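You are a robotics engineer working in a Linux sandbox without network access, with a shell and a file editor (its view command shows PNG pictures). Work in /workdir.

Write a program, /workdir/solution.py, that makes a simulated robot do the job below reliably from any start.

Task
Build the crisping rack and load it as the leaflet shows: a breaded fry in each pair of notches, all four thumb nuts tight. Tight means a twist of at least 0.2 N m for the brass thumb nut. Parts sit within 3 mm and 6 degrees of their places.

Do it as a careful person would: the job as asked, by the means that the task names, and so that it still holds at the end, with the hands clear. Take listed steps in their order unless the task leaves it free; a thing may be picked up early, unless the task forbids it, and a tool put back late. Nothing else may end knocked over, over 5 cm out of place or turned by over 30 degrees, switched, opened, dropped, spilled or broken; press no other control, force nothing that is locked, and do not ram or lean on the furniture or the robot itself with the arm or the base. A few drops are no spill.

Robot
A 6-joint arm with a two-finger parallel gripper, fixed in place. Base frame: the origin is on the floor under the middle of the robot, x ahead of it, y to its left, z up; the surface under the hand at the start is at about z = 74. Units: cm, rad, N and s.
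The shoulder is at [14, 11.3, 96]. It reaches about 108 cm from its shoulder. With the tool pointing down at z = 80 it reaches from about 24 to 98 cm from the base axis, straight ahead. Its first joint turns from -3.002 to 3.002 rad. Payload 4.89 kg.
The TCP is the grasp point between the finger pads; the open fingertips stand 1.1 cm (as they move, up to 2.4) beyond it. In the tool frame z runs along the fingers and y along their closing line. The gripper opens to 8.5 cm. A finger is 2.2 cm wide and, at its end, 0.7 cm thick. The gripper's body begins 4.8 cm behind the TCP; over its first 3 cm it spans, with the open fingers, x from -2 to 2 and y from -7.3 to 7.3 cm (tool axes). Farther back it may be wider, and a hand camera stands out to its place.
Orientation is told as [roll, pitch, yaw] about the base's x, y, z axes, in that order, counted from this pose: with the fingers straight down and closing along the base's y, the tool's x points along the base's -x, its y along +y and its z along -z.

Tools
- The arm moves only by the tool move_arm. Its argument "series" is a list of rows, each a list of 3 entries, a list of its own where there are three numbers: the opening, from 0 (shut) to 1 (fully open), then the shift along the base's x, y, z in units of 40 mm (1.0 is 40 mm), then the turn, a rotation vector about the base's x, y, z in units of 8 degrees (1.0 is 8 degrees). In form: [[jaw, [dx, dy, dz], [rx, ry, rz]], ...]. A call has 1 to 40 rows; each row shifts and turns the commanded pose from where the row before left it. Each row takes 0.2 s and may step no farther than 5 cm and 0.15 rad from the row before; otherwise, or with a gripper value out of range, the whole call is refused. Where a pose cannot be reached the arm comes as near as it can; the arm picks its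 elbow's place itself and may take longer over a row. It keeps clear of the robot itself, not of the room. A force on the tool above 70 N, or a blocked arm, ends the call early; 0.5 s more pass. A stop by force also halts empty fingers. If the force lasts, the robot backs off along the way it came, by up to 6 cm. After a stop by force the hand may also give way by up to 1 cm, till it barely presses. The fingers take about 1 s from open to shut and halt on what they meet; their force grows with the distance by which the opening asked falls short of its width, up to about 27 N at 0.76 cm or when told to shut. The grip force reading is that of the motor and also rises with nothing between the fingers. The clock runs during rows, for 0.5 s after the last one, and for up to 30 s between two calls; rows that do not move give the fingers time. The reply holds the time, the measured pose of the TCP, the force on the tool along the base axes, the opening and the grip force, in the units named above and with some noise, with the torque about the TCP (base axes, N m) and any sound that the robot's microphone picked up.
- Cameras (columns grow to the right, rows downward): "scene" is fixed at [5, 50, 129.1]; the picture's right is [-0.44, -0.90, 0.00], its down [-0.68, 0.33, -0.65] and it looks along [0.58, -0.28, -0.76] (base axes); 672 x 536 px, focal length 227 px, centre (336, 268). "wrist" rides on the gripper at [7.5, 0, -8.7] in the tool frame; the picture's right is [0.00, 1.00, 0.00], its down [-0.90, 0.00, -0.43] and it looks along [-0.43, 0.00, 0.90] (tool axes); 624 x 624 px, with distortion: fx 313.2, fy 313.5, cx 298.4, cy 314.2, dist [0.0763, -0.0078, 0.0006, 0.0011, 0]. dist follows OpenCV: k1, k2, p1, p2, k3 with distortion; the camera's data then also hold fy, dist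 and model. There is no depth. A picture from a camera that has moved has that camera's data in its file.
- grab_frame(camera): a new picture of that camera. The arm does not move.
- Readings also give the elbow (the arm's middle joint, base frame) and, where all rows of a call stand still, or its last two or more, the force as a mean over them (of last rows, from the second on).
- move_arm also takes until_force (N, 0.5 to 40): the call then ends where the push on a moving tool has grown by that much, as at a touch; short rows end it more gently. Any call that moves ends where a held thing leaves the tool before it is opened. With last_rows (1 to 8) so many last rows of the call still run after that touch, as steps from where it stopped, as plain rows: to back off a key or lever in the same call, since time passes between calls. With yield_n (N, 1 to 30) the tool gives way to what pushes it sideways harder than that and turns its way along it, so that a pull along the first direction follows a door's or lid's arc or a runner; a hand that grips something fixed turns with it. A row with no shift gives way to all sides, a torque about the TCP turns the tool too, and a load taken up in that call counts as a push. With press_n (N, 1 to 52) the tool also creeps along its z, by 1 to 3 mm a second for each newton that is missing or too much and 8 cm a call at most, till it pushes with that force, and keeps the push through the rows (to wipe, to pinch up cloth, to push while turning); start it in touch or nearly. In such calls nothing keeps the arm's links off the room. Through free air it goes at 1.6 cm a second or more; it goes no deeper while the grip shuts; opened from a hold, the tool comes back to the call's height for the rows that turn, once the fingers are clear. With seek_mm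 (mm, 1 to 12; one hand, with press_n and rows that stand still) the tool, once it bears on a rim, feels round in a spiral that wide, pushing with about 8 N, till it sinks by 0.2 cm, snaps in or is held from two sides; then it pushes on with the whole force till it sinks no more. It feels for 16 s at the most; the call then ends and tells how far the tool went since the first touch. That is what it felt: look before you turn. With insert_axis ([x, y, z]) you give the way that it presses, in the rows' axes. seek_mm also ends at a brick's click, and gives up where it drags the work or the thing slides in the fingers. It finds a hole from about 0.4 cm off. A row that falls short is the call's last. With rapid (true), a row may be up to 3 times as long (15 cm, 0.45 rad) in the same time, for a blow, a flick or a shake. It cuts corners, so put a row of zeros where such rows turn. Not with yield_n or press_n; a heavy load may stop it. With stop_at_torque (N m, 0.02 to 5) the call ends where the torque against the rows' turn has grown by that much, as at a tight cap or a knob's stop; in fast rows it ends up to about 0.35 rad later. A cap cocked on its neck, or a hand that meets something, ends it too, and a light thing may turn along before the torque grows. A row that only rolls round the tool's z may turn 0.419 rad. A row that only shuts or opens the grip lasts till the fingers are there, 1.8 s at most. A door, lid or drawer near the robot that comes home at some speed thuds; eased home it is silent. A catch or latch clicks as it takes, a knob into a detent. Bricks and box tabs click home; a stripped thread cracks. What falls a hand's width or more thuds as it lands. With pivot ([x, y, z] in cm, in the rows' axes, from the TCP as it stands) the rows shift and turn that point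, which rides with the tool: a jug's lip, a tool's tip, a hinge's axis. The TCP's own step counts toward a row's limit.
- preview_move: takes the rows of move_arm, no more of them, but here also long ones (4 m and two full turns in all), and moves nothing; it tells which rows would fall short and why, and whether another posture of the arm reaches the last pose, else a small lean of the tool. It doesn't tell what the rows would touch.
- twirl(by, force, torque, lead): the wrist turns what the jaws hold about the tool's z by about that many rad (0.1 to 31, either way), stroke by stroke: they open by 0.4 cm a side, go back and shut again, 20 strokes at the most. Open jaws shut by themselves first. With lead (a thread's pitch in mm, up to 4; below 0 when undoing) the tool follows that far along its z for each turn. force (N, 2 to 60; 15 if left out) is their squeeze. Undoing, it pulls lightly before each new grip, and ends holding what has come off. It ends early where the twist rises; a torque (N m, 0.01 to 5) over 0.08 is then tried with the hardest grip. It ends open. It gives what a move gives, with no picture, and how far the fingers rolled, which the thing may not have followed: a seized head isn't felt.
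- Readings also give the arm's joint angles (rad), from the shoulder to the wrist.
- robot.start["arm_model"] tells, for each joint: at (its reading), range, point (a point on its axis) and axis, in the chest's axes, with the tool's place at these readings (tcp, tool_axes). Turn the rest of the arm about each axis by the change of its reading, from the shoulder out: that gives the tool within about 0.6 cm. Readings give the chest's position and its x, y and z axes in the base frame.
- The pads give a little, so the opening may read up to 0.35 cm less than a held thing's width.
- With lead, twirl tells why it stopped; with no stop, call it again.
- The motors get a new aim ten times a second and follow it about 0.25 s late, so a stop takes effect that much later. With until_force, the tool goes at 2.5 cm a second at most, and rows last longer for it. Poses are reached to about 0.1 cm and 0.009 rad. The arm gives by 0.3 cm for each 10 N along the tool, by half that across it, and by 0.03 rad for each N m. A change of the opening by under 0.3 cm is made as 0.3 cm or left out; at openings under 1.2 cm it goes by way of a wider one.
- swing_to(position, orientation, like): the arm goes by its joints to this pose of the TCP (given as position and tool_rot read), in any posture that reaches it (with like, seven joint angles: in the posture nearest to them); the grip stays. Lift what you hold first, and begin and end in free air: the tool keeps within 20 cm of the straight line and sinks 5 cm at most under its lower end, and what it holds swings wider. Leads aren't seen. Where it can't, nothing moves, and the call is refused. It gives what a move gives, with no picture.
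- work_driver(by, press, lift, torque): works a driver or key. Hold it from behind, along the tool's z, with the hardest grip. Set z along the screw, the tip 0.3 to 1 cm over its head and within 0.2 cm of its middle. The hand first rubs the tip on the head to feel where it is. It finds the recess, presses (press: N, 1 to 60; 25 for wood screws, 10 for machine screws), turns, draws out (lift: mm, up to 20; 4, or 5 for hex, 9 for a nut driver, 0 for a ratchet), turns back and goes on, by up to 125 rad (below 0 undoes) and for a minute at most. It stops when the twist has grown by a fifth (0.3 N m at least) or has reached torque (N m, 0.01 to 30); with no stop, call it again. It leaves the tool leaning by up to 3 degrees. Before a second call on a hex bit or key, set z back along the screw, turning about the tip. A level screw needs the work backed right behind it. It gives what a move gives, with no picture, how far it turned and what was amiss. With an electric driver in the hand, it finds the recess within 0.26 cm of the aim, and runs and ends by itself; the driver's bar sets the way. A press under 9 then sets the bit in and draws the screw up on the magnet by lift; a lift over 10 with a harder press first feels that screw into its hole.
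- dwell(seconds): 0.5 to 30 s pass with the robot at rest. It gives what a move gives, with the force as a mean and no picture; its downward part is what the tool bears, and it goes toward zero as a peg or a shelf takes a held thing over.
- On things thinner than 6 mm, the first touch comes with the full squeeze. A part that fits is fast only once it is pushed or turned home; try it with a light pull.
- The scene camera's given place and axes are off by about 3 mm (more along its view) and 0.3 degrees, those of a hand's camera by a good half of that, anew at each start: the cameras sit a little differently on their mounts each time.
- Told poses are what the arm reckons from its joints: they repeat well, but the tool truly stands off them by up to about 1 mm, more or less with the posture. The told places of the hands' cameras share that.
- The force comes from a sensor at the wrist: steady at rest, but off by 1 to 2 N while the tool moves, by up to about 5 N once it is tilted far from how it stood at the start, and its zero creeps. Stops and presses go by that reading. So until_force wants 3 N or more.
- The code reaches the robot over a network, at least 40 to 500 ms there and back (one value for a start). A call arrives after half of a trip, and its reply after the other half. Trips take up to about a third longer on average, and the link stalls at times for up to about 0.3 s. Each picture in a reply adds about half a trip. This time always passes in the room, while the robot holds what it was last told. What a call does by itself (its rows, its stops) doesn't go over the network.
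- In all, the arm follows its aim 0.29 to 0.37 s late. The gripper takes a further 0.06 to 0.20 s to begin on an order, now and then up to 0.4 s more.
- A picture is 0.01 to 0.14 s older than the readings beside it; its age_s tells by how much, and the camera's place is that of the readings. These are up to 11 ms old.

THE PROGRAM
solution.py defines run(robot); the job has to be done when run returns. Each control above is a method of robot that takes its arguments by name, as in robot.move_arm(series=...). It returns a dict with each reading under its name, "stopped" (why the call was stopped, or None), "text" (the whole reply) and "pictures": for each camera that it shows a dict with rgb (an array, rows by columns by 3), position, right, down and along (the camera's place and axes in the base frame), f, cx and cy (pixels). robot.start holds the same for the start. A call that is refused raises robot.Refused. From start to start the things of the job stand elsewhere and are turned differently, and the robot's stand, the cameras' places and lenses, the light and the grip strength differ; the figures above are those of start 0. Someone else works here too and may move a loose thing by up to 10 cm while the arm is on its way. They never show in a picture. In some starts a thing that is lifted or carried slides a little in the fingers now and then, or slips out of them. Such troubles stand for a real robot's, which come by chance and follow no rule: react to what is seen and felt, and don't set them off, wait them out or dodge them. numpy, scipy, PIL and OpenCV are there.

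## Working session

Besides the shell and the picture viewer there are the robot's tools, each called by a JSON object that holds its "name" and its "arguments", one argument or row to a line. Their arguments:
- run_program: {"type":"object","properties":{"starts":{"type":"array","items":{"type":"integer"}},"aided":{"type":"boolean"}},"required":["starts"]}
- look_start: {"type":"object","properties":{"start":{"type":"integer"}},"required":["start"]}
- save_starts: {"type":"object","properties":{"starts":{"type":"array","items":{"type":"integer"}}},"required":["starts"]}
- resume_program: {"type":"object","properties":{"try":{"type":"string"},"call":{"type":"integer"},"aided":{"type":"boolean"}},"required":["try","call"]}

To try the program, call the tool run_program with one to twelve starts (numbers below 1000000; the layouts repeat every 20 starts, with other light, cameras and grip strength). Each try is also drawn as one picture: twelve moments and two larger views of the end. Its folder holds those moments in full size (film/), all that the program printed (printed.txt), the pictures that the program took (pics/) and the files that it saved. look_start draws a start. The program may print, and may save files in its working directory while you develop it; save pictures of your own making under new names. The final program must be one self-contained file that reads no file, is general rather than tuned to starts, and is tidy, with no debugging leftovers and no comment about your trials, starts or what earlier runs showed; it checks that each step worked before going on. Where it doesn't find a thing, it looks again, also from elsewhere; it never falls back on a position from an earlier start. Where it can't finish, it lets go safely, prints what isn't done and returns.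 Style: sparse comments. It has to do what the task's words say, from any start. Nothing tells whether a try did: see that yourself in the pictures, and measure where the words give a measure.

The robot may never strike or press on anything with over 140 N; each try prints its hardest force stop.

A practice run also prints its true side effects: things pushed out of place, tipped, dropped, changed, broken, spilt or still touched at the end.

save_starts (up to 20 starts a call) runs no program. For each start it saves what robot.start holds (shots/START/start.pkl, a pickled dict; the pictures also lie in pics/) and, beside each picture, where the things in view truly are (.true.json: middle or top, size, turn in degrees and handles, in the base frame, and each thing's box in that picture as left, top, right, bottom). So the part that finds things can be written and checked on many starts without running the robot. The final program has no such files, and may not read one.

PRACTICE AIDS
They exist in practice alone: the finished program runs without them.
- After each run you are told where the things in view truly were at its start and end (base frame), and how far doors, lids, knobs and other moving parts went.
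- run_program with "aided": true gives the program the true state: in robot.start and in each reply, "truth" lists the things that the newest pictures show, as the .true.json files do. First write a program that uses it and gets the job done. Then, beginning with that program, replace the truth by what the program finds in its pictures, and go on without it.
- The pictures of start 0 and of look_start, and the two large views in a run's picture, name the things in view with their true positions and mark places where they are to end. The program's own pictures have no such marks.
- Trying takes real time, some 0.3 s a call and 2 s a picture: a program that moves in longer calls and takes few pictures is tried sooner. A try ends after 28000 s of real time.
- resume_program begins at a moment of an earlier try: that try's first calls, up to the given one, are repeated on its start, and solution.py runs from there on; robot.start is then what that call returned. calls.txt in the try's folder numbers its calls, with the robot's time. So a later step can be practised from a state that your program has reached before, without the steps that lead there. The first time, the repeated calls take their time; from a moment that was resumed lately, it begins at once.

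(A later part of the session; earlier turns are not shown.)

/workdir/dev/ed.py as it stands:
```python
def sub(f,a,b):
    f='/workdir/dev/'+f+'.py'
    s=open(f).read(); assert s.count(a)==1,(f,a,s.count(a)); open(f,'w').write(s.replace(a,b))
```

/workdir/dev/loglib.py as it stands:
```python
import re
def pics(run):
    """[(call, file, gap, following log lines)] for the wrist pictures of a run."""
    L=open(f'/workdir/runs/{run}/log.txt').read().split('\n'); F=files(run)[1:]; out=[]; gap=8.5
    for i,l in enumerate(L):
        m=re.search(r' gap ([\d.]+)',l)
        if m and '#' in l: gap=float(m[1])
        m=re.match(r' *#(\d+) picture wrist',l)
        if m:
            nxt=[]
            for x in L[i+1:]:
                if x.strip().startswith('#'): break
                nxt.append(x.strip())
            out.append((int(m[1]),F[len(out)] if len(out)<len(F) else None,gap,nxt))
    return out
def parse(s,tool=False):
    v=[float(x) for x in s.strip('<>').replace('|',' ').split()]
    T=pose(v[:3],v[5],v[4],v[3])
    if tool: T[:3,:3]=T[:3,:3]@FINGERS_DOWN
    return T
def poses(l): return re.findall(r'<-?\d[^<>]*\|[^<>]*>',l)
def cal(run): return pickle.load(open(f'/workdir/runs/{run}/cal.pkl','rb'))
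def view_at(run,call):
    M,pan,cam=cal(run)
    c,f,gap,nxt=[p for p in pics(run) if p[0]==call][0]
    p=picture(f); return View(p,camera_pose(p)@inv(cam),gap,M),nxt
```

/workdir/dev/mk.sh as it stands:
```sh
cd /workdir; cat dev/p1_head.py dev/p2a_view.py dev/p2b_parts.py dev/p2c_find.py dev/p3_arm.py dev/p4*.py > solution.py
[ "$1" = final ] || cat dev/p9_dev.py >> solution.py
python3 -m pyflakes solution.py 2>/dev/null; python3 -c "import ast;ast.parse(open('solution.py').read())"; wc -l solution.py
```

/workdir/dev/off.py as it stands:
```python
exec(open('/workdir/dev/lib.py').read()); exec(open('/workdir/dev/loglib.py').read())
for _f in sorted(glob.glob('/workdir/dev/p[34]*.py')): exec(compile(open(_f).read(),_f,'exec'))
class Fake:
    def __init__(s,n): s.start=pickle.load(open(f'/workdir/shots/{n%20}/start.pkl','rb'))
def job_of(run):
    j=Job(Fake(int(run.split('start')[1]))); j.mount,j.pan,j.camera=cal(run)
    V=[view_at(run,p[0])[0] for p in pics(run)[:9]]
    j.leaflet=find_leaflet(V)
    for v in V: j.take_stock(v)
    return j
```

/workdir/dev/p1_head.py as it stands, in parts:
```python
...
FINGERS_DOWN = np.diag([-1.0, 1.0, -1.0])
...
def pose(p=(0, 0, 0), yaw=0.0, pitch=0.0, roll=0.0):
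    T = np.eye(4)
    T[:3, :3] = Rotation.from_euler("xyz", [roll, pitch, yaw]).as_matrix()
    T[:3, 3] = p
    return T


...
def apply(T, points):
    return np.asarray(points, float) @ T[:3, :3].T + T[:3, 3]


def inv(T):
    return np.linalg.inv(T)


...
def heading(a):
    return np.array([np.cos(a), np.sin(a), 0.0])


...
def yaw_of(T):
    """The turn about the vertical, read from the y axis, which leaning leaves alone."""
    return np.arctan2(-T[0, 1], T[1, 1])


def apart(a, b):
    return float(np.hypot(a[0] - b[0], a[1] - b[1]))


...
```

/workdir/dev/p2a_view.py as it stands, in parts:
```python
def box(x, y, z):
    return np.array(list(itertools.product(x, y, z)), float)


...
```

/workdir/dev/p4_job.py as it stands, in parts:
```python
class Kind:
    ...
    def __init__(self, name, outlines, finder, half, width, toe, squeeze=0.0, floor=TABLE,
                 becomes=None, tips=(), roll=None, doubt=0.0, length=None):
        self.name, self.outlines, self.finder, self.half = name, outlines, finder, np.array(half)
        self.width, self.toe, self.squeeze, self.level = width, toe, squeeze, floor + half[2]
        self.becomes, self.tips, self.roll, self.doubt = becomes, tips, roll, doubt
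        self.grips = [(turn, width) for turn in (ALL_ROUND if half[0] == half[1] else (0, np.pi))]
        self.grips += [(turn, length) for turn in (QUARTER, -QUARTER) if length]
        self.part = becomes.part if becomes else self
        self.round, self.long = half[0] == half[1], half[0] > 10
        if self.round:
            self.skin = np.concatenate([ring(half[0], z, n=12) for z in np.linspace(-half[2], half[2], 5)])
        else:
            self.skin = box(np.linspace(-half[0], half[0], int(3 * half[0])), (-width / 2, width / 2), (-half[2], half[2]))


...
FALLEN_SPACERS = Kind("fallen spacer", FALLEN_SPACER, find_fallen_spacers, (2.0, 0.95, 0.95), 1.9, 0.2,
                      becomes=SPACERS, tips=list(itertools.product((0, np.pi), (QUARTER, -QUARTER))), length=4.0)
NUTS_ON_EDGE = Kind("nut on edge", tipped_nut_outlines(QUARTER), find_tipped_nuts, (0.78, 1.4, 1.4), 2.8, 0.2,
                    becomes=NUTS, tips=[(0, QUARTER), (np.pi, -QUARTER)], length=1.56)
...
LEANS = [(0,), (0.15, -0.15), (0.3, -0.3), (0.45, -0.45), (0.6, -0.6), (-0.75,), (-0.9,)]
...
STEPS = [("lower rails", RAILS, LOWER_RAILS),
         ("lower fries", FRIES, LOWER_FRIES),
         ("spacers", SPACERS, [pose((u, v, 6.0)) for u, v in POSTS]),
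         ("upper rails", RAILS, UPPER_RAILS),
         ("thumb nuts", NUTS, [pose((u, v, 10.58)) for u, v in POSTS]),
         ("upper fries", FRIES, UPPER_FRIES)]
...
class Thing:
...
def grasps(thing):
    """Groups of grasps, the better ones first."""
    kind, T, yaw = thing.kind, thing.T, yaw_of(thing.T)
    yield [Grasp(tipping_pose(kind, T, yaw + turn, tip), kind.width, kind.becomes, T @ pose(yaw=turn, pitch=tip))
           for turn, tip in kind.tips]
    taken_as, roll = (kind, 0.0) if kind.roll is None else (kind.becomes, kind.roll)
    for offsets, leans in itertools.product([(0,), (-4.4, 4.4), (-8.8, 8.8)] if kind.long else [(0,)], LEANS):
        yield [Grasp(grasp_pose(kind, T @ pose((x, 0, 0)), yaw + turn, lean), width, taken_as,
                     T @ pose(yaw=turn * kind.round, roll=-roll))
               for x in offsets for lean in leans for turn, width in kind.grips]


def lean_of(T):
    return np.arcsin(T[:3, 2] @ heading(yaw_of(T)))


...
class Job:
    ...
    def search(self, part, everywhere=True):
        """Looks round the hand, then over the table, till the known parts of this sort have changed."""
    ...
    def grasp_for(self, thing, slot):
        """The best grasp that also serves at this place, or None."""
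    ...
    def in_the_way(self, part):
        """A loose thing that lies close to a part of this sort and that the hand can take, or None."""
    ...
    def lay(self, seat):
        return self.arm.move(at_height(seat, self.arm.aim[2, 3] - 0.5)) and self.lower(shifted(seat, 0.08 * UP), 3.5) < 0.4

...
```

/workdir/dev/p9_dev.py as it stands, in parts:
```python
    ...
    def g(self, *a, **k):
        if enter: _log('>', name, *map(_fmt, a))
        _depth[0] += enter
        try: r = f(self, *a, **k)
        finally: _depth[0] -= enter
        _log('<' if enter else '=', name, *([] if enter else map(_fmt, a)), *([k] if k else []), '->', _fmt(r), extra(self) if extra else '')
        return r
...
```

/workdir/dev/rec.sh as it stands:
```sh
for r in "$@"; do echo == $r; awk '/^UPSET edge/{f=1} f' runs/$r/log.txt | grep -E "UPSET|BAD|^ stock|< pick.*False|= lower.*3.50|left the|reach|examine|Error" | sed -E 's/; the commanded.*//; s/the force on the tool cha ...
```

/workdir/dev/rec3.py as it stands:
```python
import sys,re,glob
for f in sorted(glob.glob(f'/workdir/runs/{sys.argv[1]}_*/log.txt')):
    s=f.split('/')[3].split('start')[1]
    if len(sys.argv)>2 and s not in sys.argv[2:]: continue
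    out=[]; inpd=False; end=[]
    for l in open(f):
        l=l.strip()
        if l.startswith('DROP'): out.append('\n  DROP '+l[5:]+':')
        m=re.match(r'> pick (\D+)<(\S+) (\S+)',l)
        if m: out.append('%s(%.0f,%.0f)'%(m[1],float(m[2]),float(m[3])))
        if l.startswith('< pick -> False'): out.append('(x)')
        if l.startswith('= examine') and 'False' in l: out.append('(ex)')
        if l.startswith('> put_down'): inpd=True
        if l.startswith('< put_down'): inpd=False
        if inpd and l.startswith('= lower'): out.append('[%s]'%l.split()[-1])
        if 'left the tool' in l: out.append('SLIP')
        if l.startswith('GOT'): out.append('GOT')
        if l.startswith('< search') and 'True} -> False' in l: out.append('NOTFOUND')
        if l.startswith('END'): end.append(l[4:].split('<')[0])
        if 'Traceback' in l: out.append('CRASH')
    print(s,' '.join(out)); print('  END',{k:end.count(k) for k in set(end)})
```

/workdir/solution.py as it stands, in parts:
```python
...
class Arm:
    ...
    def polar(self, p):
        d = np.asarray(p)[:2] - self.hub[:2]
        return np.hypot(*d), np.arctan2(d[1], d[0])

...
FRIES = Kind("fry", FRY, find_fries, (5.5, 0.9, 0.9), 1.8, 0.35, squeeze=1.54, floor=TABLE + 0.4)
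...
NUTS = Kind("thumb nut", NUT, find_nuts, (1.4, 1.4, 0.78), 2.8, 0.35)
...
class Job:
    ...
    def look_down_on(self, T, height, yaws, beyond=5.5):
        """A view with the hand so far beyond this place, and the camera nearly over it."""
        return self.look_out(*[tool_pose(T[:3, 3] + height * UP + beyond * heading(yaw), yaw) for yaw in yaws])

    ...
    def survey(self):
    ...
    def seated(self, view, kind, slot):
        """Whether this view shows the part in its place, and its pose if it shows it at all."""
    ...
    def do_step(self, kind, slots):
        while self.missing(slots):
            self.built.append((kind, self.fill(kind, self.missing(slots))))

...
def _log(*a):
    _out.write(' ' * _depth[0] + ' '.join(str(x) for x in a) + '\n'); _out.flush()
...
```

{"name": "run_program", "arguments": {
  "starts": [10,12,7,3,2,5],
  "aided": true
}}

```text
start 10: the program ran to its end; ended at 732 s after 317 calls; force stops 0; side effects: none; picture: runs/030_start10/film.png
truly, at the start (base frame, cm): drip pan middle [57.9, 25.0, 79.6], turned -45.0 degrees; notched rail middle [22.8, 30.7, 74.9], turned -57.0 degrees; rack spacer middle [29.1, 53.7, 76.0], turned -154.0 degrees; notched rail middle [27.1, 38.3, 74.9], turned -36.0 degrees; rack spacer middle [46.8, 11.4, 76.0], turned 68.0 degrees; notched rail middle [32.5, 42.6, 74.9], turned -45.0 degrees; rack spacer middle [51.9, 45.3, 76.0], turned 76.0 degrees; notched rail middle [53.8, 50.5, 74.9], turned 133.0 degrees; rack spacer middle [44.9, 39.5, 76.0], turned -42.0 degrees; breaded fry middle [71.8, -1.6, 75.3], turned -34.0 degrees; breaded fry middle [76.0, -4.6, 75.3], turned -38.0 degrees; breaded fry middle [80.2, -7.7, 75.3], turned -35.0 degrees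; breaded fry middle [84.4, -10.8, 75.3], turned -39.0 degrees; breaded fry middle [79.7, 9.2, 75.3], turned -37.0 degrees; breaded fry middle [83.9, 6.2, 75.3], turned -33.0 degrees; breaded fry middle [88.1, 3.1, 75.3], turned -38.0 degrees
truly, at the end (base frame, cm): 
Not done: 2 of the lower rails, 4 of the lower fries, 4 of the spacers, 2 of the upper rails, 4 of the thumb nuts, 4 of the upper fries

start 12: the program ran to its end; ended at 592 s after 278 calls; force stops 0; side effects: none; picture: runs/030_start12/film.png
truly, at the start (base frame, cm): drip pan middle [52.3, 24.0, 79.6], turned -45.0 degrees; notched rail middle [16.3, 39.2, 74.9], turned 5.0 degrees; rack spacer middle [40.9, 66.8, 76.0], turned 28.0 degrees; notched rail middle [43.7, 54.6, 74.9], turned 144.0 degrees; rack spacer middle [60.1, 35.3, 76.0], turned -125.0 degrees; notched rail middle [35.6, 21.7, 74.9], turned 135.0 degrees; rack spacer middle [38.7, 49.4, 76.0], turned -49.0 degrees; notched rail middle [32.8, 48.7, 74.9], turned -48.0 degrees; rack spacer middle [34.0, 54.0, 76.0], turned -149.0 degrees; breaded fry middle [65.5, 1.6, 75.3], turned -50.0 degrees; breaded fry middle [68.6, -2.5, 75.3], turned -54.0 degrees; breaded fry middle [71.8, -6.6, 75.3], turned -51.0 degrees; breaded fry middle [75.0, -10.7, 75.3], turned -55.0 degrees; breaded fry middle [76.1, 9.8, 75.3], turned -53.0 degrees; breaded fry middle [79.3, 5.7, 75.3], turned -49.0 degrees; breaded fry middle [82.4, 1.5, 75.3], turned -54.0 degrees
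truly, at the end (base frame, cm): 
Not done: 2 of the lower rails, 4 of the lower fries, 4 of the spacers, 2 of the upper rails, 4 of the thumb nuts, 4 of the upper fries

start 7: the program ran to its end; ended at 768 s after 319 calls; force stops 0; side effects: none; picture: runs/030_start7/film.png
truly, at the start (base frame, cm): drip pan middle [73.0, 32.3, 79.6], turned -45.0 degrees; notched rail middle [36.9, 39.4, 74.9], turned -39.0 degrees; rack spacer middle [62.0, 71.6, 76.0], turned -45.0 degrees; notched rail middle [44.3, 45.3, 74.9], turned -45.0 degrees; rack spacer middle [55.8, 55.4, 76.0], turned -125.0 degrees; notched rail middle [47.3, 50.0, 74.9], turned -42.0 degrees; rack spacer middle [71.9, 51.0, 76.0], turned -90.0 degrees; notched rail middle [50.8, 53.5, 74.9], turned -44.0 degrees; rack spacer middle [78.4, 44.0, 76.0], turned -35.0 degrees; breaded fry middle [87.0, 9.2, 75.3], turned -51.0 degrees; breaded fry middle [90.2, 5.1, 75.3], turned -55.0 degrees; breaded fry middle [93.3, 0.9, 75.3], turned -52.0 degrees; breaded fry middle [96.5, -3.2, 75.3], turned -56.0 degrees; breaded fry middle [97.7, 17.3, 75.3], turned -54.0 degrees; breaded fry middle [100.8, 13.2, 75.3], turned -50.0 degrees; breaded fry middle [104.0, 9.0, 75.3], turned -55.0 degrees
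truly, at the end (base frame, cm): drip pan middle [73.0, 32.3, 79.6], turned -45.0 degrees; notched rail middle [36.9, 39.4, 74.9], turned -39.0 degrees; rack spacer middle [62.0, 71.6, 76.0], turned -45.0 degrees; notched rail middle [44.3, 45.3, 74.9], turned -45.0 degrees; rack spacer middle [59.1, 59.0, 76.0], turned -140.0 degrees; notched rail middle [47.3, 50.0, 74.9], turned -42.0 degrees; rack spacer middle [63.3, 13.4, 76.0], turned -170.0 degrees; notched rail middle [50.8, 53.5, 74.9], turned -44.0 degrees; rack spacer middle [73.2, 47.4, 74.9], turned -106.0 degrees; breaded fry middle [87.0, 9.2, 75.3], turned -51.0 degrees; breaded fry middle [90.2, 5.1, 75.3], turned -55.0 degrees; breaded fry middle [93.3, 0.9, 75.3], turned -52.0 degrees; breaded fry middle [96.5, -3.2, 75.3], turned -56.0 degrees; breaded fry middle [97.7, 17.3, 75.3], turned -54.0 degrees; breaded fry middle [100.8, 13.2, 75.3], turned -50.0 degrees; breaded fry middle [104.0, 9.0, 75.3], turned -55.0 degrees
Not done: 2 of the lower rails, 4 of the lower fries, 4 of the spacers, 2 of the upper rails, 4 of the thumb nuts, 4 of the upper fries

start 3: the program ran to its end; ended at 841 s after 372 calls; force stops 0; side effects: none; picture: runs/030_start3/film.png
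truly, at the start (base frame, cm): drip pan middle [71.0, 26.3, 79.6], turned -44.0 degrees; notched rail middle [42.4, 30.0, 74.9], turned -43.0 degrees; rack spacer middle [61.2, 49.7, 76.0], turned 111.0 degrees; notched rail middle [29.6, 35.3, 74.9], turned 142.0 degrees; rack spacer middle [36.2, 44.0, 76.0], turned 129.0 degrees; notched rail middle [76.7, 43.8, 74.9], turned -47.0 degrees; rack spacer middle [68.9, 45.3, 76.0], turned -118.0 degrees; notched rail middle [47.4, 44.0, 74.9], turned -53.0 degrees; rack spacer middle [57.5, 53.1, 76.0], turned -42.0 degrees; breaded fry middle [80.3, -2.9, 75.3], turned -30.0 degrees; breaded fry middle [84.8, -5.7, 75.3], turned -34.0 degrees; breaded fry middle [89.2, -8.4, 75.3], turned -31.0 degrees; breaded fry middle [93.6, -11.2, 75.3], turned -35.0 degrees; breaded fry middle [87.4, 8.4, 75.3], turned -33.0 degrees; breaded fry middle [91.8, 5.7, 75.3], turned -29.0 degrees; breaded fry middle [96.3, 2.9, 75.3], turned -34.0 degrees
truly, at the end (base frame, cm): drip pan middle [71.1, 26.4, 79.6], turned -44.0 degrees; notched rail middle [42.4, 30.0, 74.9], turned -43.0 degrees; rack spacer middle [56.9, 44.1, 76.0], turned 128.0 degrees; notched rail middle [29.6, 35.3, 74.9], turned 142.0 degrees; rack spacer middle [36.2, 44.0, 76.0], turned 129.0 degrees; notched rail middle [76.7, 43.8, 74.9], turned -47.0 degrees; rack spacer middle [42.6, 39.5, 76.0], turned -170.0 degrees; notched rail middle [47.4, 44.0, 74.9], turned -53.0 degrees; rack spacer middle [57.5, 53.1, 76.0], turned -42.0 degrees; breaded fry middle [80.3, -2.9, 75.3], turned -30.0 degrees; breaded fry middle [84.8, -5.7, 75.3], turned -34.0 degrees; breaded fry middle [89.2, -8.4, 75.3], turned -31.0 degrees; breaded fry middle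 [93.6, -11.2, 75.3], turned -35.0 degrees; breaded fry middle [87.4, 8.4, 75.3], turned -33.0 degrees; breaded fry middle [91.8, 5.7, 75.3], turned -29.0 degrees; breaded fry middle [96.3, 2.9, 75.3], turned -34.0 degrees
Not done: 2 of the lower rails, 4 of the lower fries, 4 of the spacers, 2 of the upper rails, 4 of the thumb nuts, 4 of the upper fries

start 2: the program ran to its end; ended at 483 s after 242 calls; force stops 0; side effects: none; picture: runs/030_start2/film.png
truly, at the start (base frame, cm): drip pan middle [54.5, 24.5, 79.6], turned -43.0 degrees; notched rail middle [25.1, 34.1, 74.9], turned -49.0 degrees; rack spacer middle [58.5, 47.0, 76.0], turned 143.0 degrees; notched rail middle [28.0, 41.1, 74.9], turned -44.0 degrees; rack spacer middle [32.8, 67.6, 76.0], turned 106.0 degrees; notched rail middle [30.3, 46.1, 74.9], turned -43.0 degrees; rack spacer middle [46.9, 50.6, 76.0], turned 105.0 degrees; notched rail middle [35.2, 49.1, 74.9], turned -46.0 degrees; rack spacer middle [44.3, 7.7, 76.0], turned -143.0 degrees; breaded fry middle [69.3, 5.9, 75.3], turned -54.0 degrees; breaded fry middle [72.2, 1.6, 75.3], turned -58.0 degrees; breaded fry middle [75.1, -2.8, 75.3], turned -55.0 degrees; breaded fry middle [78.1, -7.1, 75.3], turned -59.0 degrees; breaded fry middle [80.5, 13.4, 75.3], turned -57.0 degrees; breaded fry middle [83.4, 9.0, 75.3], turned -53.0 degrees; breaded fry middle [86.3, 4.7, 75.3], turned -58.0 degrees
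truly, at the end (base frame, cm): drip pan middle [54.5, 24.5, 79.6], turned -43.0 degrees; notched rail middle [25.1, 34.1, 74.9], turned -49.0 degrees; rack spacer middle [54.2, 46.6, 76.0], turned 131.0 degrees; notched rail middle [28.0, 41.1, 74.9], turned -44.0 degrees; rack spacer middle [32.8, 67.6, 76.0], turned 106.0 degrees; notched rail middle [30.3, 46.1, 74.9], turned -43.0 degrees; rack spacer middle [46.9, 50.6, 76.0], turned 105.0 degrees; notched rail middle [35.2, 49.1, 74.9], turned -46.0 degrees; rack spacer middle [44.3, 7.7, 76.0], turned -143.0 degrees; breaded fry middle [69.3, 5.9, 75.3], turned -54.0 degrees; breaded fry middle [72.2, 1.6, 75.3], turned -58.0 degrees; breaded fry middle [75.1, -2.8, 75.3], turned -55.0 degrees; breaded fry middle [78.1, -7.1, 75.3], turned -59.0 degrees; breaded fry middle [80.5, 13.4, 75.3], turned -57.0 degrees; breaded fry middle [83.4, 9.0, 75.3], turned -53.0 degrees; breaded fry middle [86.3, 4.7, 75.3], turned -58.0 degrees
Not done: 2 of the lower rails, 4 of the lower fries, 4 of the spacers, 2 of the upper rails, 4 of the thumb nuts, 4 of the upper fries

start 5: the program ran to its end; ended at 583 s after 264 calls; force stops 0; side effects: none; picture: runs/030_start5/film.png
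truly, at the start (base frame, cm): drip pan middle [56.0, 26.4, 79.6], turned -43.0 degrees; notched rail middle [21.6, 36.4, 74.9], turned -44.0 degrees; rack spacer middle [33.1, 59.5, 76.0], turned -113.0 degrees; notched rail middle [24.7, 41.1, 74.9], turned 131.0 degrees; rack spacer middle [54.6, 49.3, 76.0], turned -41.0 degrees; notched rail middle [31.2, 42.7, 74.9], turned -49.0 degrees; rack spacer middle [42.9, 40.9, 76.0], turned -136.0 degrees; notched rail middle [17.7, 33.3, 74.9], turned 135.0 degrees; rack spacer middle [31.3, 53.0, 76.0], turned 105.0 degrees; breaded fry middle [69.9, 3.1, 75.3], turned -42.0 degrees; breaded fry middle [73.7, -0.5, 75.3], turned -46.0 degrees; breaded fry middle [77.4, -4.1, 75.3], turned -43.0 degrees; breaded fry middle [81.2, -7.7, 75.3], turned -47.0 degrees; breaded fry middle [79.2, 12.8, 75.3], turned -45.0 degrees; breaded fry middle [82.9, 9.2, 75.3], turned -41.0 degrees; breaded fry middle [86.7, 5.6, 75.3], turned -46.0 degrees
truly, at the end (base frame, cm): 
Not done: 2 of the lower rails, 4 of the lower fries, 4 of the spacers, 2 of the upper rails, 4 of the thumb nuts, 4 of the upper fries
```

```bash
cd /workdir; python3 dev/rec3.py 030
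```

```text
10 thumb nut(77,25) 
  DROP thumb nut: thumb nut(56,5) (x) nut on edge(45,7) GOT [0.29] spacer(45,40) 
  DROP spacer: fallen spacer(37,47) [0.42] spacer(43,43) GOT [0.33] thumb nut(44,17) 
  DROP thumb nut: nut on edge(46,14) [0.28] nut on edge(56,5) [0.36] thumb nut(56,5) GOT [0.32] spacer(52,45) 
  DROP spacer: spacer(58,30) GOT [0.31] thumb nut(51,11) 
  DROP thumb nut: upturned nut(52,16) [0.29] upturned nut(53,11) [0.23] nut on edge(53,11) [0.35] thumb nut(53,11) GOT [0.29]
  END {'rail': 4, 'thumb nut': 3, 'spacer': 4, 'nut on edge': 1, 'fry': 8}
12 thumb nut(67,29) 
  DROP thumb nut: upturned nut(71,32) [0.20] nut on edge(45,46) [0.37] thumb nut(45,46) GOT [0.32] spacer(60,35) 
  DROP spacer: spacer(61,35) GOT [0.24] thumb nut(45,45) 
  DROP thumb nut: thumb nut(53,7) GOT [0.31] spacer(58,39) 
  DROP spacer: fallen spacer(70,14) [0.43] spacer(62,36) GOT [0.30] thumb nut(45,45) 
  DROP thumb nut: nut on edge(51,47) (x) nut on edge(50,47) (x) thumb nut(45,9) GOT [0.33]
  END {'rail': 4, 'thumb nut': 1, 'spacer': 4, 'nut on edge': 3, 'fry': 8}
2 thumb nut(38,22) 
  DROP thumb nut: thumb nut(55,22) GOT [0.33] spacer(58,47) 
  DROP spacer: spacer(58,47) GOT [0.26] thumb nut(61,39) 
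  DROP thumb nut: nut on edge(67,42) [0.29] nut on edge(61,40) [0.31] thumb nut(61,40) GOT [0.29] spacer(55,45) 
  DROP spacer: spacer(59,13) GOT [0.29] thumb nut(61,40) 
  DROP thumb nut: thumb nut(58,21) GOT [0.31]
  END {'fry': 8, 'rail': 4, 'thumb nut': 4, 'spacer': 4}
3 thumb nut(88,29) 
  DROP thumb nut: upturned nut(83,28) (x) upturned nut(83,29) [0.30] upturned nut(44,37) [0.14] nut on edge(44,37) [0.31] thumb nut(28,46) GOT [0.33] spacer(69,45) 
  DROP spacer: spacer(65,31) GOT [0.32] thumb nut(58,18) 
  DROP thumb nut: nut on edge(52,20) [0.30] nut on edge(57,20) [0.27] thumb nut(57,20) GOT [0.32] spacer(61,50) 
  DROP spacer: fallen spacer(62,42) [0.28] spacer(57,44) GOT [0.34] thumb nut(57,20) 
  DROP thumb nut: thumb nut(50,20) [0.25] nut on edge(57,21) [0.33] nut on edge(57,20) [0.32] thumb nut(57,20) GOT [0.30]
  END {'fry': 8, 'rail': 4, 'thumb nut': 4, 'spacer': 4}
5 thumb nut(40,21) 
  DROP thumb nut: thumb nut(38,22) (x) thumb nut(44,14) GOT [0.30] spacer(43,41) 
  DROP spacer: fallen spacer(40,48) [0.23] spacer(37,48) GOT [0.23] thumb nut(44,48) 
  DROP thumb nut: thumb nut(43,47) GOT [0.27] spacer(55,49) 
  DROP spacer: fallen spacer(55,48) [0.34] spacer(48,49) GOT [0.18] thumb nut(42,42) 
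  DROP thumb nut: nut on edge(47,51) [0.29] thumb nut(42,42) GOT [0.29]
  END {'fry': 8, 'rail': 4, 'thumb nut': 4, 'spacer': 4}
7 thumb nut(89,35) 
  DROP thumb nut: nut on edge(92,34) [0.27] nut on edge(59,24) [0.31] thumb nut(59,24) (x) thumb nut(50,27) GOT [0.14] spacer(72,51) 
  DROP spacer: fallen spacer(70,57) [0.29] spacer(64,13) GOT [0.28] thumb nut(53,30) 
  DROP thumb nut: nut on edge(41,28) [0.33] thumb nut(54,29) GOT [0.38] spacer(79,44) 
  DROP spacer: spacer(56,56) GOT [0.30] thumb nut(69,18) 
  DROP thumb nut: upturned nut(72,15) [0.36] nut on edge(65,20) [0.44] thumb nut(65,20) GOT [0.28]
  END {'rail': 4, 'thumb nut': 4, 'fallen spacer': 1, 'spacer': 3, 'fry': 8}
```

```bash
cd /workdir; f(){ echo "=== $1"; awk "/DROP/{n++} n==$2" runs/030_start$1/log.txt | grep -v "move_arm [0-9]*  t.*0\.[01] $" | sed -E 's/\(<-11.50.*\) -> /-> /; s/0.000 0.000 //g; s/ffffffff//; s/<-?11.50 [^>]*>//' | cut -c1-150 | head -$3 | tail -n +${4:-1}; }; f 12 5 48; f 7 4 10; f 5 1 22; f 7 1 75 50; grep "^END" runs/030_start1[02]/log.txt | grep nut
```

```text
=== 12
 DROP thumb nut
 > search thumb nut
  #195 picture wrist
  stock 7 of rrrrsssstt nut on edge<50.57 47.23 75.40|-0.659>
 < search {'everywhere': True} -> True 
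 = choose thumb nut -> (nut on edge<50.57 47.23 75.40|-0.659> ) 
 > pick nut on edge<50.57 47.23 75.40|-0.659> 
  #197 picture wrist
  #199 picture wrist
  = examine nut on edge<50.50 47.32 75.40|-0.578> -> True 
  = close_in nut on edge<50.50 47.32 75.40|-0.578>  -> grasp(1.94 <50.50 47.32 76.62|0.993> 2.4 nut on edge) 
  #202 move_arm 8 {'until_force': 4.0} t 433.1 [50.49, 47.21, 78.16] [-0.004, 0.005, 0.991] F [-0.4, 0.4, 0.3] gap 2.39 0.0 stopped in row 7: the forc
  = lower <50.50 47.32 76.62|0.993> 4.00 -> 1.54 
 < pick -> False 
 > search thumb nut
  #205 picture wrist
  stock 6 of rrrrsssstt nut on edge<50.46 47.36 75.40|-0.579>
 < search {'everywhere': False} -> True 
 = choose thumb nut -> (nut on edge<50.46 47.36 75.40|-0.579> ) 
 > pick nut on edge<50.46 47.36 75.40|-0.579> 
  #207 picture wrist
  #209 picture wrist
  = examine nut on edge<50.51 47.30 75.40|-0.563> -> True 
  = close_in nut on edge<50.51 47.30 75.40|-0.563>  -> grasp(5.91 <50.51 47.30 76.62|1.008> 2.4 nut on edge) 
  #212 move_arm 8 {'until_force': 4.0} t 453.5 [50.5, 47.19, 78.17] [0.0, -0.004, 1.008] F [0.1, 0.7, 0.2] gap 2.39 0.0 stopped in row 7: the force on
  = lower <50.51 47.30 76.62|1.008> 4.00 -> 1.55 
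 < pick -> False 
 > search thumb nut
  #215 picture wrist
  stock 6 of rrrrsssstt nut on edge<50.45 47.33 75.40|-0.582>
 < search {'everywhere': False} -> True 
 = choose thumb nut -> (thumb nut<45.27 9.01 74.78|0.000> ) 
 > pick thumb nut<45.27 9.01 74.78|0.000> 
  #217 picture wrist
  stock 3 of rrrrsssstt nut on edge<41.76 25.92 75.90|-2.365>
  = close_in thumb nut<45.34 8.96 74.78|0.000>  -> grasp(-2.28 <45.34 8.96 76.77|-0.524> 4.3 thumb nut) 
  #218 move_arm 6  t 466.5 [45.32, 8.89, 78.93] [0.002, -0.002, -0.526] F [0.2, 1.0, 0.5] gap 4.35 0.2 
  #219 move_arm 5 {'until_force': 4.0} t 468.4 [45.31, 8.89, 76.71] [0.002, -0.002, -0.526] F [0.0, 0.5, 0.3] gap 4.35 0.0 
  = lower <45.34 8.96 76.77|-0.524> 4.00 -> 0.00 
  #220 move_arm 3  t 470.4 [45.31, 8.89, 76.71] [0.003, -0.002, -0.526] F [-0.1, 0.4, 0.6] gap 2.68 29.7 
 < pick -> True 
 GOT <45.34 8.96 76.77|-0.524>
 #221 move_arm 8  t 473.0 [45.3, 8.87, 89.14] [0.002, -0.002, -0.526] F [-0.3, 0.5, -0.3] gap 2.68 29.7 
 #222 picture wrist
 = see_held view -> True sup 1.00 seen 0.74 held <0.04 0.05 1.85|0.000 0.016 0.000> at <45.29 8.94 87.29|0.002 0.014 -0.526>
 > put_down
  #223 move_arm 7  t 475.8 [47.99, 6.71, 89.11] [0.0, -0.018, 0.0] F [-0.2, 0.8, -0.8] gap 2.68 29.9 
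  #224 move_arm 5  t 477.7 [48.01, 6.7, 81.61] [0.0, -0.018, -0.002] F [0.3, -0.2, -0.1] gap 2.68 29.6 
=== 7
 DROP spacer
 > search spacer
  #192 move_arm 3  t 463.9 [80.25, 45.02, 94.9] [0.002, -0.002, 0.546] F [0.7, -0.2, 0.1] gap 8.51 1.0 
  #193 picture wrist
  TRUE rack spacer [73.2, 47.4, 74.9] -106.0 90
  stock 1 of rrrrssstttt fallen spacer<73.25 47.41 74.95|2.839>
 < search {'everywhere': True} -> True 
 = choose spacer -> (spacer<55.83 55.54 76.00|0.000> ) 
 > pick spacer<55.83 55.54 76.00|0.000> 
  #195 picture wrist
=== 5
 DROP thumb nut
 > search thumb nut
  #29 move_arm 2  t 67.3 [39.51, 21.22, 88.83] [-0.004, -0.002, 0.314] F [0.2, 0.2, -0.3] gap 0.0 22.5 
  #31 picture wrist
  stock 3 of fffffffrrrrsssstttt
 < search {'everywhere': True} -> True 
 = choose thumb nut -> (thumb nut<38.06 21.63 74.78|0.000> ) 
 > pick thumb nut<38.06 21.63 74.78|0.000> 
  #32 move_arm 5  t 72.9 [38.02, 21.65, 87.57] [-0.004, 0.002, 0.264] F [0.5, 0.1, -0.1] gap 4.36 0.2 
  #33 picture wrist
  stock 3 of fffffffrrrrsssstttt
  = close_in thumb nut<38.10 21.65 74.78|0.000>  -> grasp(-2.55 <38.10 21.65 76.77|0.262> 4.3 thumb nut) 
  #35 move_arm 5 {'until_force': 4.0} t 78.0 [38.09, 21.7, 76.74] [0.003, -0.002, 0.263] F [0.3, 0.6, 0.6] gap 4.36 0.0 
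  = lower <38.10 21.65 76.77|0.262> 4.00 -> 0.00 
  #36 move_arm 3  t 80.3 [38.08, 21.7, 76.75] [0.003, -0.002, 0.263] F [-0.2, 0.5, 0.3] gap 0.0 17.7 
 < pick -> False 
 > search thumb nut
  #40 picture wrist
  stock 4 of fffffffrrrrsssstttt
 < search {'everywhere': False} -> True 
 = choose thumb nut -> (thumb nut<43.64 13.54 74.78|0.000> ) 
 > pick thumb nut<43.64 13.54 74.78|0.000> 
=== 7
 = choose thumb nut -> (thumb nut<59.37 23.70 74.78|0.000> ) 
 > pick thumb nut<59.37 23.70 74.78|0.000> 
  #66 move_arm 5  t 170.0 [59.37, 23.82, 87.48] [-0.002, 0.002, 0.264] F [-0.2, -0.1, 0.8] gap 4.29 0.2 
  #67 picture wrist
  stock 3 of rrrrsssstttt
  = close_in thumb nut<59.37 23.70 74.78|0.000>  -> grasp(-2.54 <59.37 23.70 76.77|0.262> 4.3 thumb nut) 
  #69 move_arm 5 {'until_force': 4.0} t 175.1 [59.41, 23.81, 76.71] [-0.002, 0.002, 0.264] F [-0.2, -0.2, 0.7] gap 4.29 0.1 
  = lower <59.37 23.70 76.77|0.262> 4.00 -> 0.00 
  #70 move_arm 3  t 177.2 [59.41, 23.81, 76.73] [-0.002, 0.002, 0.264] F [0.0, 0.0, 0.5] gap 0.0 32.5 
 < pick -> False 
 > search thumb nut
  #73 move_arm 5  t 184.0 [62.99, 25.4, 94.93] [-0.004, 0.0, 0.42] F [0.0, 0.0, -0.5] gap 8.47 0.2 
  #74 picture wrist
  stock 5 of rrrrsssstttt
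 < search {'everywhere': False} -> True 
 = choose thumb nut -> (thumb nut<49.75 26.55 74.78|0.000> ) 
 > pick thumb nut<49.75 26.55 74.78|0.000> 
  #76 picture wrist
  stock 3 of rrrrsssstttt
  = close_in thumb nut<49.77 26.59 74.78|0.000>  -> grasp(-2.56 <49.77 26.59 76.77|0.262> 4.3 thumb nut) 
  #78 move_arm 5 {'until_force': 4.0} t 193.0 [49.75, 26.63, 76.71] [-0.004, -0.002, 0.262] F [-0.6, 0.1, 0.6] gap 4.37 0.0 
  = lower <49.77 26.59 76.77|0.262> 4.00 -> 0.00 
  #79 move_arm 3  t 195.2 [49.74, 26.63, 76.73] [-0.004, -0.003, 0.262] F [-0.3, 0.0, 0.7] gap 2.55 44.2 
 < pick -> True 
 GOT <49.77 26.59 76.77|0.262>
 #80 move_arm 8  t 197.8 [49.8, 26.62, 89.16] [-0.002, 0.003, 0.262] F [0.1, 0.2, -0.8] gap 2.55 43.8 
runs/030_start10/log.txt:END nut on edge<70.91 15.49 75.40|0.000 0.000 1.140>
runs/030_start10/log.txt:END thumb nut<39.75 49.96 74.78|0.000 0.000 0.000>
runs/030_start10/log.txt:END thumb nut<56.01 4.77 74.78|0.000 0.000 0.000>
runs/030_start10/log.txt:END thumb nut<52.67 10.54 74.78|0.000 0.000 0.000>
runs/030_start12/log.txt:END thumb nut<37.92 7.35 74.78|0.000 0.000 0.000>
runs/030_start12/log.txt:END nut on edge<41.19 25.61 75.90|0.000 0.000 0.762>
runs/030_start12/log.txt:END nut on edge<50.57 47.28 75.40|0.000 0.000 -0.628>
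runs/030_start12/log.txt:END nut on edge<47.91 6.80 75.40|0.000 0.000 -1.307>
```

```bash
cd /workdir; cat > /tmp/e.py <<'E'
exec(open('/workdir/dev/ed.py').read())
sub('p4_job','''            self.skin = box(np.linspace(-half[0], half[0], int(3 * half[0])), (-width / 2, width / 2), (-half[2], half[2]))
''','''            self.skin = box(np.linspace(-half[0], half[0], int(3 * half[0])), (-width / 2, 0, width / 2), (-half[2], half[2]))
        if self.long:
            self.skin = np.r_[self.skin, box((-12, -11, 11, 12), (-half[1], half[1]), (-half[2], half[2]))]
        self.offsets = [(0,)] + [(-s * half[0], s * half[0]) for s in (0.35, 0.7) if half[0] >= 2 and not squeeze]
''')
sub('p4_job','''itertools.product([(0,), (-4.4, 4.4), (-8.8, 8.8)] if kind.long else [(0,)], LEANS):''','''itertools.product(kind.offsets, LEANS):''')
sub('p4_job','''for turn, width in kind.grips]
''','''for turn, width in kind.grips if x == 0 or width == kind.width]
''')
E
python3 /tmp/e.py; sh dev/mk.sh
cat > /tmp/t.py <<'E'
exec(open('/workdir/dev/off.py').read())
for run,T,kind in [('030_start7',pose((73.25,47.41,74.95),2.839),FALLEN_SPACERS),('030_start12',pose((50.5,47.3,75.4),-0.57),NUTS_ON_EDGE)]:
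    j=job_of(run); j.loose=[t for t in j.loose if apart(t.place,T[:3,3])>8 or t.kind.long]
    t=Thing(kind,T); j.loose.append(t); g=j.grasp_for(t,STEPS[2][2][0])
    print(run,g and (g.width,g.gap,g.kind.name,round(g.cost,1),round(lean_of(g.tool),2),g.tool[:3,3]), j.in_the_way(kind.part))
E
python3 /tmp/t.py; awk '/#285 /{f=1} f' runs/025_start201/log.txt | cut -c1-220 | head -60
```

```text
1601 solution.py
030_start7 (1.9, 2.7, 'fallen spacer', np.float64(1.7), np.float64(0.0), array([74.586, 46.993, 76.62 ])) None
030_start12 None <__main__.Thing object at 0x7f9a7b5f7850>
  #285 move_arm 3  t 1198.6 [64.62, 24.57, 85.84] [-0.002, -0.149, 0.745] F [0.8, 0.4, 0.2] gap 2.77 0.1 
 < place -> True 
 #286 move_arm 2  t 1199.9 [64.57, 24.57, 89.03] [-0.002, -0.149, 0.745] F [-0.1, 0.8, -0.6] gap 2.77 0.1 
 > check fry <2.20 0.00 9.70|0.000 0.000 1.571> None
  #287 move_arm 5  t 1201.7 [68.72, 28.4, 94.72] [0.002, -0.004, 0.743] F [0.4, 0.4, -1.5] gap 8.51 0.1 
  #288 picture wrist
  = follow_pan view -> True sup 0.93 seen 0.76 <66.22 23.10 74.00|0.000 0.000 2.311>
  = seated view fry <2.20 0.00 9.70|0.000 0.000 1.571> -> (True <64.66 24.71 83.70|0.000 0.000 -2.387>) sup 0.77 seen 1.00
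 < check -> True 
< fill -> <2.20 0.00 9.70|0.000 0.000 1.571> 
> fill fry (<6.60 0.00 9.70|0.000 0.000 1.571>)
 = choose fry (<6.60 0.00 9.70|0.000 0.000 1.571>) -> (fry<100.27 1.34 75.30|0.000 0.000 0.806> <6.60 0.00 9.70|0.000 0.000 1.571>) 
 > pick fry<100.27 1.34 75.30|0.000 0.000 0.806> <6.60 0.00 9.70|0.000 0.000 1.571>
  #289 move_arm 16  t 1206.0 [100.0, 1.05, 87.97] [0.0, -0.3, 0.805] F [0.8, 1.8, 0.3] gap 3.27 0.0 
  #290 picture wrist
  stock 1 of f
  = close_in fry<100.27 1.34 75.30|0.000 0.000 0.814> <6.60 0.00 9.70|0.000 0.000 1.571> -> (-3.92 <99.98 1.04 77.39|-0.000 -0.300 0.814> 3.30 0.00) 
  #291 move_arm 6  t 1208.3 [99.98, 1.05, 79.92] [0.002, -0.3, 0.813] F [0.4, 0.5, 0.3] gap 3.27 0.0 
  #292 move_arm 5 {'until_force': 4.0} t 1210.2 [99.96, 1.06, 77.47] [0.002, -0.298, 0.813] F [0.7, 1.1, -0.4] gap 3.27 0.0 
  = lower <99.98 1.04 77.39|-0.000 -0.300 0.814> 4.00 -> 0.00 
  #293 move_arm 3  t 1211.8 [99.96, 1.06, 77.47] [0.002, -0.298, 0.813] F [0.4, 1.3, -0.3] gap 1.71 5.5 
 < pick -> True 
 > place <6.60 0.00 9.70|0.000 0.000 1.571>
  > line_up <6.60 0.00 9.70|0.000 0.000 1.571> 3.14
   #294 move_arm 8  t 1214.2 [99.98, 1.06, 89.63] [0.002, -0.298, 0.813] F [0.9, 0.5, -0.6] gap 1.71 5.1 
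   #295 move_arm 18  t 1218.6 [58.91, 25.32, 89.61] [0.003, -0.297, 0.742] F [0.5, 1.3, -0.4] gap 1.71 5.6 
   #296 picture wrist
   = see_held view -> True sup 0.94 seen 0.84 held <0.23 0.02 2.20|0.002 0.297 -0.002> at <59.21 25.63 87.44|0.001 -0.000 0.745>
   = follow_pan view -> True sup 0.87 seen 0.36 <66.10 22.96 74.00|0.000 0.000 2.311>
  < line_up -> <61.35 27.53 85.87|0.002 -0.297 0.737> 
  > lay <61.35 27.53 85.87|0.002 -0.297 0.737>
   #297 move_arm 1  t 1220.5 [61.35, 27.5, 89.11] [0.003, -0.295, 0.733] F [0.3, 0.5, 0.1] gap 1.71 5.3 
   #298 move_arm 7 {'until_force': 3.5} t 1222.7 [61.33, 27.51, 85.97] [0.005, -0.297, 0.733] F [0.2, 1.1, -0.1] gap 1.71 5.6 
   = lower <61.35 27.53 85.95|0.002 -0.297 0.737> 3.50 -> 0.00 
  < lay -> True 
  #299 move_arm 3  t 1224.5 [61.33, 27.51, 85.97] [0.003, -0.297, 0.733] F [0.5, 0.9, 0.0] gap 2.81 0.1 
 < place -> True 
 #300 move_arm 2  t 1225.7 [61.34, 27.52, 89.14] [0.003, -0.297, 0.733] F [0.5, 1.0, -0.9] gap 2.81 0.1 
 > check fry <6.60 0.00 9.70|0.000 0.000 1.571> None
  #301 move_arm 5  t 1227.6 [65.67, 31.57, 94.69] [0.002, -0.005, 0.738] F [0.2, 0.4, -1.4] gap 8.51 0.0 
  #302 picture wrist
  = follow_pan view -> True sup 0.93 seen 0.57 <66.23 23.10 74.00|0.000 0.000 2.312>
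  = seated view fry <6.60 0.00 9.70|0.000 0.000 1.571> -> (False <61.56 27.81 83.70|0.000 0.000 -2.398>) sup 0.75 seen 1.00
  #303 move_arm 15  t 1231.6 [65.39, 23.75, 98.7] [0.0, -0.007, -0.829] F [0.3, 0.9, -0.8] gap 8.51 0.2 
  #304 picture wrist
  = follow_pan view -> True sup 0.99 seen 0.87 <66.22 23.10 74.00|0.000 0.000 2.311>
  = seated view fry <6.60 0.00 9.70|0.000 0.000 1.571> -> (True <61.72 27.91 83.70|0.000 0.000 -2.410>) sup 0.69 seen 1.00
 < check -> True 
< fill -> <6.60 0.00 9.70|0.000 0.000 1.571> 
#305 move_arm 15  t 1235.7 [70.28, 26.81, 98.94] [0.002, 0.002, 0.739] F [-0.2, 0.0, -1.7] gap 8.51 0.1 
#306 picture wrist
> check thumb nut <11.50 -3.60 10.58|0.000 0.000 0.000> view
 = follow_pan view -> True sup 0.97 seen 0.72 <66.22 23.08 74.00|0.000 0.000 2.311>
 = seated view thumb nut <11.50 -3.60 10.58|0.000 0.000 0.000> -> (True <61.11 33.98 84.61|0.000 0.000 2.311>) sup 0.85 seen 1.00
< check -> True 
> check thumb nut <11.50 3.60 10.58|0.000 0.000 0.000> view
 = follow_pan view -> True sup 0.96 seen 0.73 <66.22 23.08 74.00|0.000 0.000 2.311>
 = seated view thumb nut <11.50 3.60 10.58|0.000 0.000 0.000> -> (True <55.80 29.13 84.61|0.000 0.000 2.311>) sup 0.94 seen 1.00
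< check -> True 
> check thumb nut <-11.50 3.60 10.58|0.000 0.000 0.000> view
```

```bash
cd /workdir; ls runs/025_start201 runs/025_start201/film; cat runs/025_start201/printed.txt; cat > /tmp/t.py <<'E'
import re,glob,sys,numpy as np
P=r'<(-?[\d.]+) (-?[\d.]+) (-?[\d.]+)\|(\S+) (\S+) (-?[\d.]+)>'
rows=[]
for f in sorted(sum([glob.glob(f'/workdir/runs/{a}_*/log.txt') for a in sys.argv[1:]],[])):
    L=[l.strip() for l in open(f)]
    for i,l in enumerate(L):
        if l.startswith('mount'): pan0=np.array(re.findall(P,l)[1],float)
        if l.startswith('> fill'): fry='fry' in l; held=None; pans=[]; seats=[]; lean=None; ph=None
        if not l.startswith('mount') and 'pan0' in dir():
            v=np.array([-np.sin(pan0[5]),np.cos(pan0[5])])
        if l.startswith('= follow_pan view -> True'):
            last=np.array(re.findall(P,l)[0],float); seen=float(re.search(r'seen (\S+)',l)[1])
            if L[i-1].startswith('= see_held') and fry: ph=(last,seen,prev)
            else: prev=last
        if l.startswith('> lay'):
            s=np.array(re.findall(P,l)[0],float); lean=-s[4]; hd=np.array([np.cos(s[5]),np.sin(s[5])]); z=s[2]
        if l.startswith('= seated view fry') and fry and ph and 'None' not in l:
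            T=np.array(re.findall(P,l)[1],float); seats.append((T[:2]-last[:2])@hd)
        if l.startswith('< fill') and fry and ph and seats:
            rows.append((lean,z>83,(ph[0][:2]-last[:2])@hd,(ph[2][:2]-last[:2])@hd,ph[1],seats[0],seats[-1])); fry=False
R=np.array(rows,float)
for up in (0,1):
  for lo,hi in ((-1,-0.07),(-0.07,0.07),(0.07,0.22),(0.22,0.37),(0.37,0.52),(0.52,1)):
    m=(R[:,0]>lo)&(R[:,0]<=hi)&(R[:,1]==up)
    if m.any(): print('upper' if up else 'lower','lean %.2f n %d'%(R[m,0].mean(),m.sum()),'pan(held)-pan(after) %.2f±%.2f'%(R[m,2].mean(),R[m,2].std()),'pan(before) %.2f±%.2f'%(R[m,3].mean(),R[m,3].std()),'seen %.2f'%R[m,4].mean(),'fry seen at %.2f±%.2f'%(R[m,5].mean(),R[m,5].std()),'rest %.2f±%.2f'%((R[m,5]-R[m,2]).mean(),(R[m,5]-R[m,2]).std()))
E
python3 /tmp/t.py 025 022 028
```

```text
runs/025_start201:
cal.pkl
calls.txt
film
film.png
log.txt
pics
printed.txt
solution.py

runs/025_start201/film:
00_0s.png
01_29s.png
02_80s.png
03_109s.png
04_137s.png
05_193s.png
06_244s.png
07_343s.png
08_516s.png
09_743s.png
10_1148s.png
11_1245s.png
The rack is built, tightened and loaded.
lower lean -0.01 n 87 pan(held)-pan(after) -0.03±0.02 pan(before) 0.00±0.02 seen 0.72 fry seen at -0.03±0.04 rest 0.00±0.04
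lower lean 0.15 n 1 pan(held)-pan(after) -0.04±0.00 pan(before) 0.01±0.00 seen 0.66 fry seen at -0.07±0.00 rest -0.03±0.00
lower lean 0.45 n 1 pan(held)-pan(after) -0.02±0.00 pan(before) -0.00±0.00 seen 0.64 fry seen at -0.01±0.00 rest 0.01±0.00
upper lean -0.35 n 6 pan(held)-pan(after) -0.00±0.05 pan(before) 0.00±0.01 seen 0.36 fry seen at -0.10±0.17 rest -0.10±0.14
upper lean -0.01 n 43 pan(held)-pan(after) -0.03±0.02 pan(before) 0.01±0.02 seen 0.48 fry seen at -0.01±0.05 rest 0.02±0.05
upper lean 0.14 n 7 pan(held)-pan(after) -0.07±0.02 pan(before) 0.01±0.02 seen 0.47 fry seen at -0.07±0.08 rest -0.00±0.07
upper lean 0.31 n 3 pan(held)-pan(after) -0.09±0.07 pan(before) 0.01±0.01 seen 0.48 fry seen at -0.20±0.11 rest -0.11±0.08
upper lean 0.44 n 2 pan(held)-pan(after) -0.02±0.01 pan(before) 0.00±0.01 seen 0.46 fry seen at -0.17±0.03 rest -0.15±0.05
upper lean 0.60 n 1 pan(held)-pan(after) 0.05±0.00 pan(before) -0.00±0.00 seen 0.32 fry seen at -0.27±0.00 rest -0.32±0.00
```

```bash
cd /workdir; cat > /tmp/t.py <<'E'
exec(open('/workdir/dev/lib.py').read()); exec(open('/workdir/dev/loglib.py').read())
rows=[]
for f in sorted(sum([glob.glob(f'/workdir/runs/{a}_*/log.txt') for a in sys.argv[1:]],[])):
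    L=[l.strip() for l in open(f)]; fry=False
    for i,l in enumerate(L):
        m=re.match(r'#(\d+) move_arm.* t [\d.]+ (\[.*?\]) (\[.*?\])',l)
        if m: p=eval(m[2]); r=eval(m[3]); tool=pose(p,r[2],r[1],r[0]); tool[:3,:3]=tool[:3,:3]@FINGERS_DOWN
        m=re.match(r'#(\d+) picture',l)
        if m: call=m[1]
        if l.startswith('> fill'): fry='fry' in l; seats=[]; lay=None
        if not fry: continue
        if l.startswith('= close_in'): th=parse(poses(l)[0])
        if l.startswith('< pick -> True'): h0=inv(tool)@th
        if l.startswith('= see_held'): h1=parse(poses(l)[0],True) if False else poses(l)[0]; h1=np.array(h1.strip('<>').replace('|',' ').split(),float); c=call; sup=l[l.index('sup'):][:18]
        if l.startswith('= follow_pan view -> True'): pan=parse(poses(l)[0])
        if l.startswith('< lay'): lay=tool
        if l.startswith('= seated view fry') and lay is not None and 'None' not in l: seats.append((parse(poses(l)[1]),pan))
        if l.startswith('< fill') and seats:
            hd=heading(yaw_of(lay)); lean=np.arcsin(lay[:3,2]@hd)
            if abs(lean)>0.2:
                a=(apply(lay,h0[:3,3])-seats[0][1][:3,3]); b=(apply(lay,h1[:3])-seats[0][1][:3,3])
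                rows.append((lean,f.split('/')[3],c,'pred %.2f z%.2f'%(a@hd,a[2]),'meas %.2f z%.2f'%(b@hd,b[2]),'dpitch %.3f'%(h1[4]-lean),sup,'seen',' '.join('%.2f'%((s[:3,3]-p[:3,3])@hd) for s,p in seats)))
            fry=False
for r in sorted(rows): print('%.2f'%r[0],*r[1:])
E
python3 /tmp/t.py 025 022 018 028
```

```text
-0.88 022_start8 331 pred 0.07 z9.92 meas 0.09 z9.87 dpitch -0.001 sup 1.00 seen 0.52 seen 0.06
-0.87 025_start208 305 pred 0.00 z9.83 meas -0.00 z9.88 dpitch -0.001 sup 0.98 seen 0.48 seen 0.05
0.29 025_start207 265 pred -0.24 z9.99 meas -0.12 z9.87 dpitch -0.004 sup 0.94 seen 0.84 seen -0.28 -0.13
0.30 025_start201 296 pred -0.27 z9.80 meas -0.26 z9.80 dpitch -0.000 sup 0.94 seen 0.84 seen -0.31 -0.12
0.33 025_start208 275 pred -0.02 z9.95 meas -0.01 z9.75 dpitch -0.001 sup 0.92 seen 0.85 seen -0.04
0.43 025_start207 281 pred -0.09 z9.87 meas 0.02 z9.77 dpitch -0.000 sup 0.96 seen 0.83 seen -0.20
0.44 018_start108 269 pred 0.03 z9.77 meas 0.01 z9.79 dpitch -0.002 sup 0.98 seen 0.84 seen -0.00
0.44 025_start208 289 pred -0.08 z9.76 meas -0.08 z9.77 dpitch -0.002 sup 0.99 seen 0.84 seen -0.14
0.45 018_start103 299 pred -0.15 z9.88 meas -0.15 z9.88 dpitch -0.001 sup 0.98 seen 0.85 seen -0.22 -0.01
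0.45 028_start15 268 pred 0.05 z3.91 meas 0.06 z3.92 dpitch -0.903 sup 1.00 seen 0.80 seen -0.01
0.60 025_start207 295 pred -0.15 z9.91 meas 0.00 z9.77 dpitch 0.002 sup 1.00 seen 0.83 seen -0.29 -0.12
```

```bash
cd /workdir; cat > dev/exp10.py <<'E'

_LEANS = list(LEANS)
_cycle = itertools.cycle([0.3, 0.6, 0.45, -0.6, 0.45, 0.3, 0.6, 0.45])
_fill = Job.fill
def _f(job, part, slots):
    LEANS[:] = ([(next(_cycle),)] if part is FRIES else []) + _LEANS
    r = _fill(job, part, slots)
    if part is FRIES:
        goal = job.pan @ r
        for height, turn in ((15, np.pi / 2),):
            job.seated(job.look_down_on(goal, height, yaw_of(goal) + turn + np.array([0, np.pi])), part, r)
        _log('DONE')
    return r
Job.fill = _f
_choose = Job.choose
def _c(job, part, slots):
    if part is FRIES:
        keep = job.loose
        ok = [t for t in keep if t.kind is FRIES and (g := job.grasp_for(t, slots[0])) and abs(lean_of(g.tool) - LEANS[0][0]) < 0.05]
        if ok:
            t = max(ok, key=lambda t: job.arm.polar(t.place)[0])
            return t, slots[0]
    return _choose(job, part, slots)
Job.choose = _c
def _build(job):
    job.survey()
    for _, kind, slots in STEPS:
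        if kind is not NUTS: job.do_step(kind, slots)
Job.build = _build
E
sh dev/mk.sh; cat dev/exp10.py >> solution.py
```

```text
1601 solution.py
```

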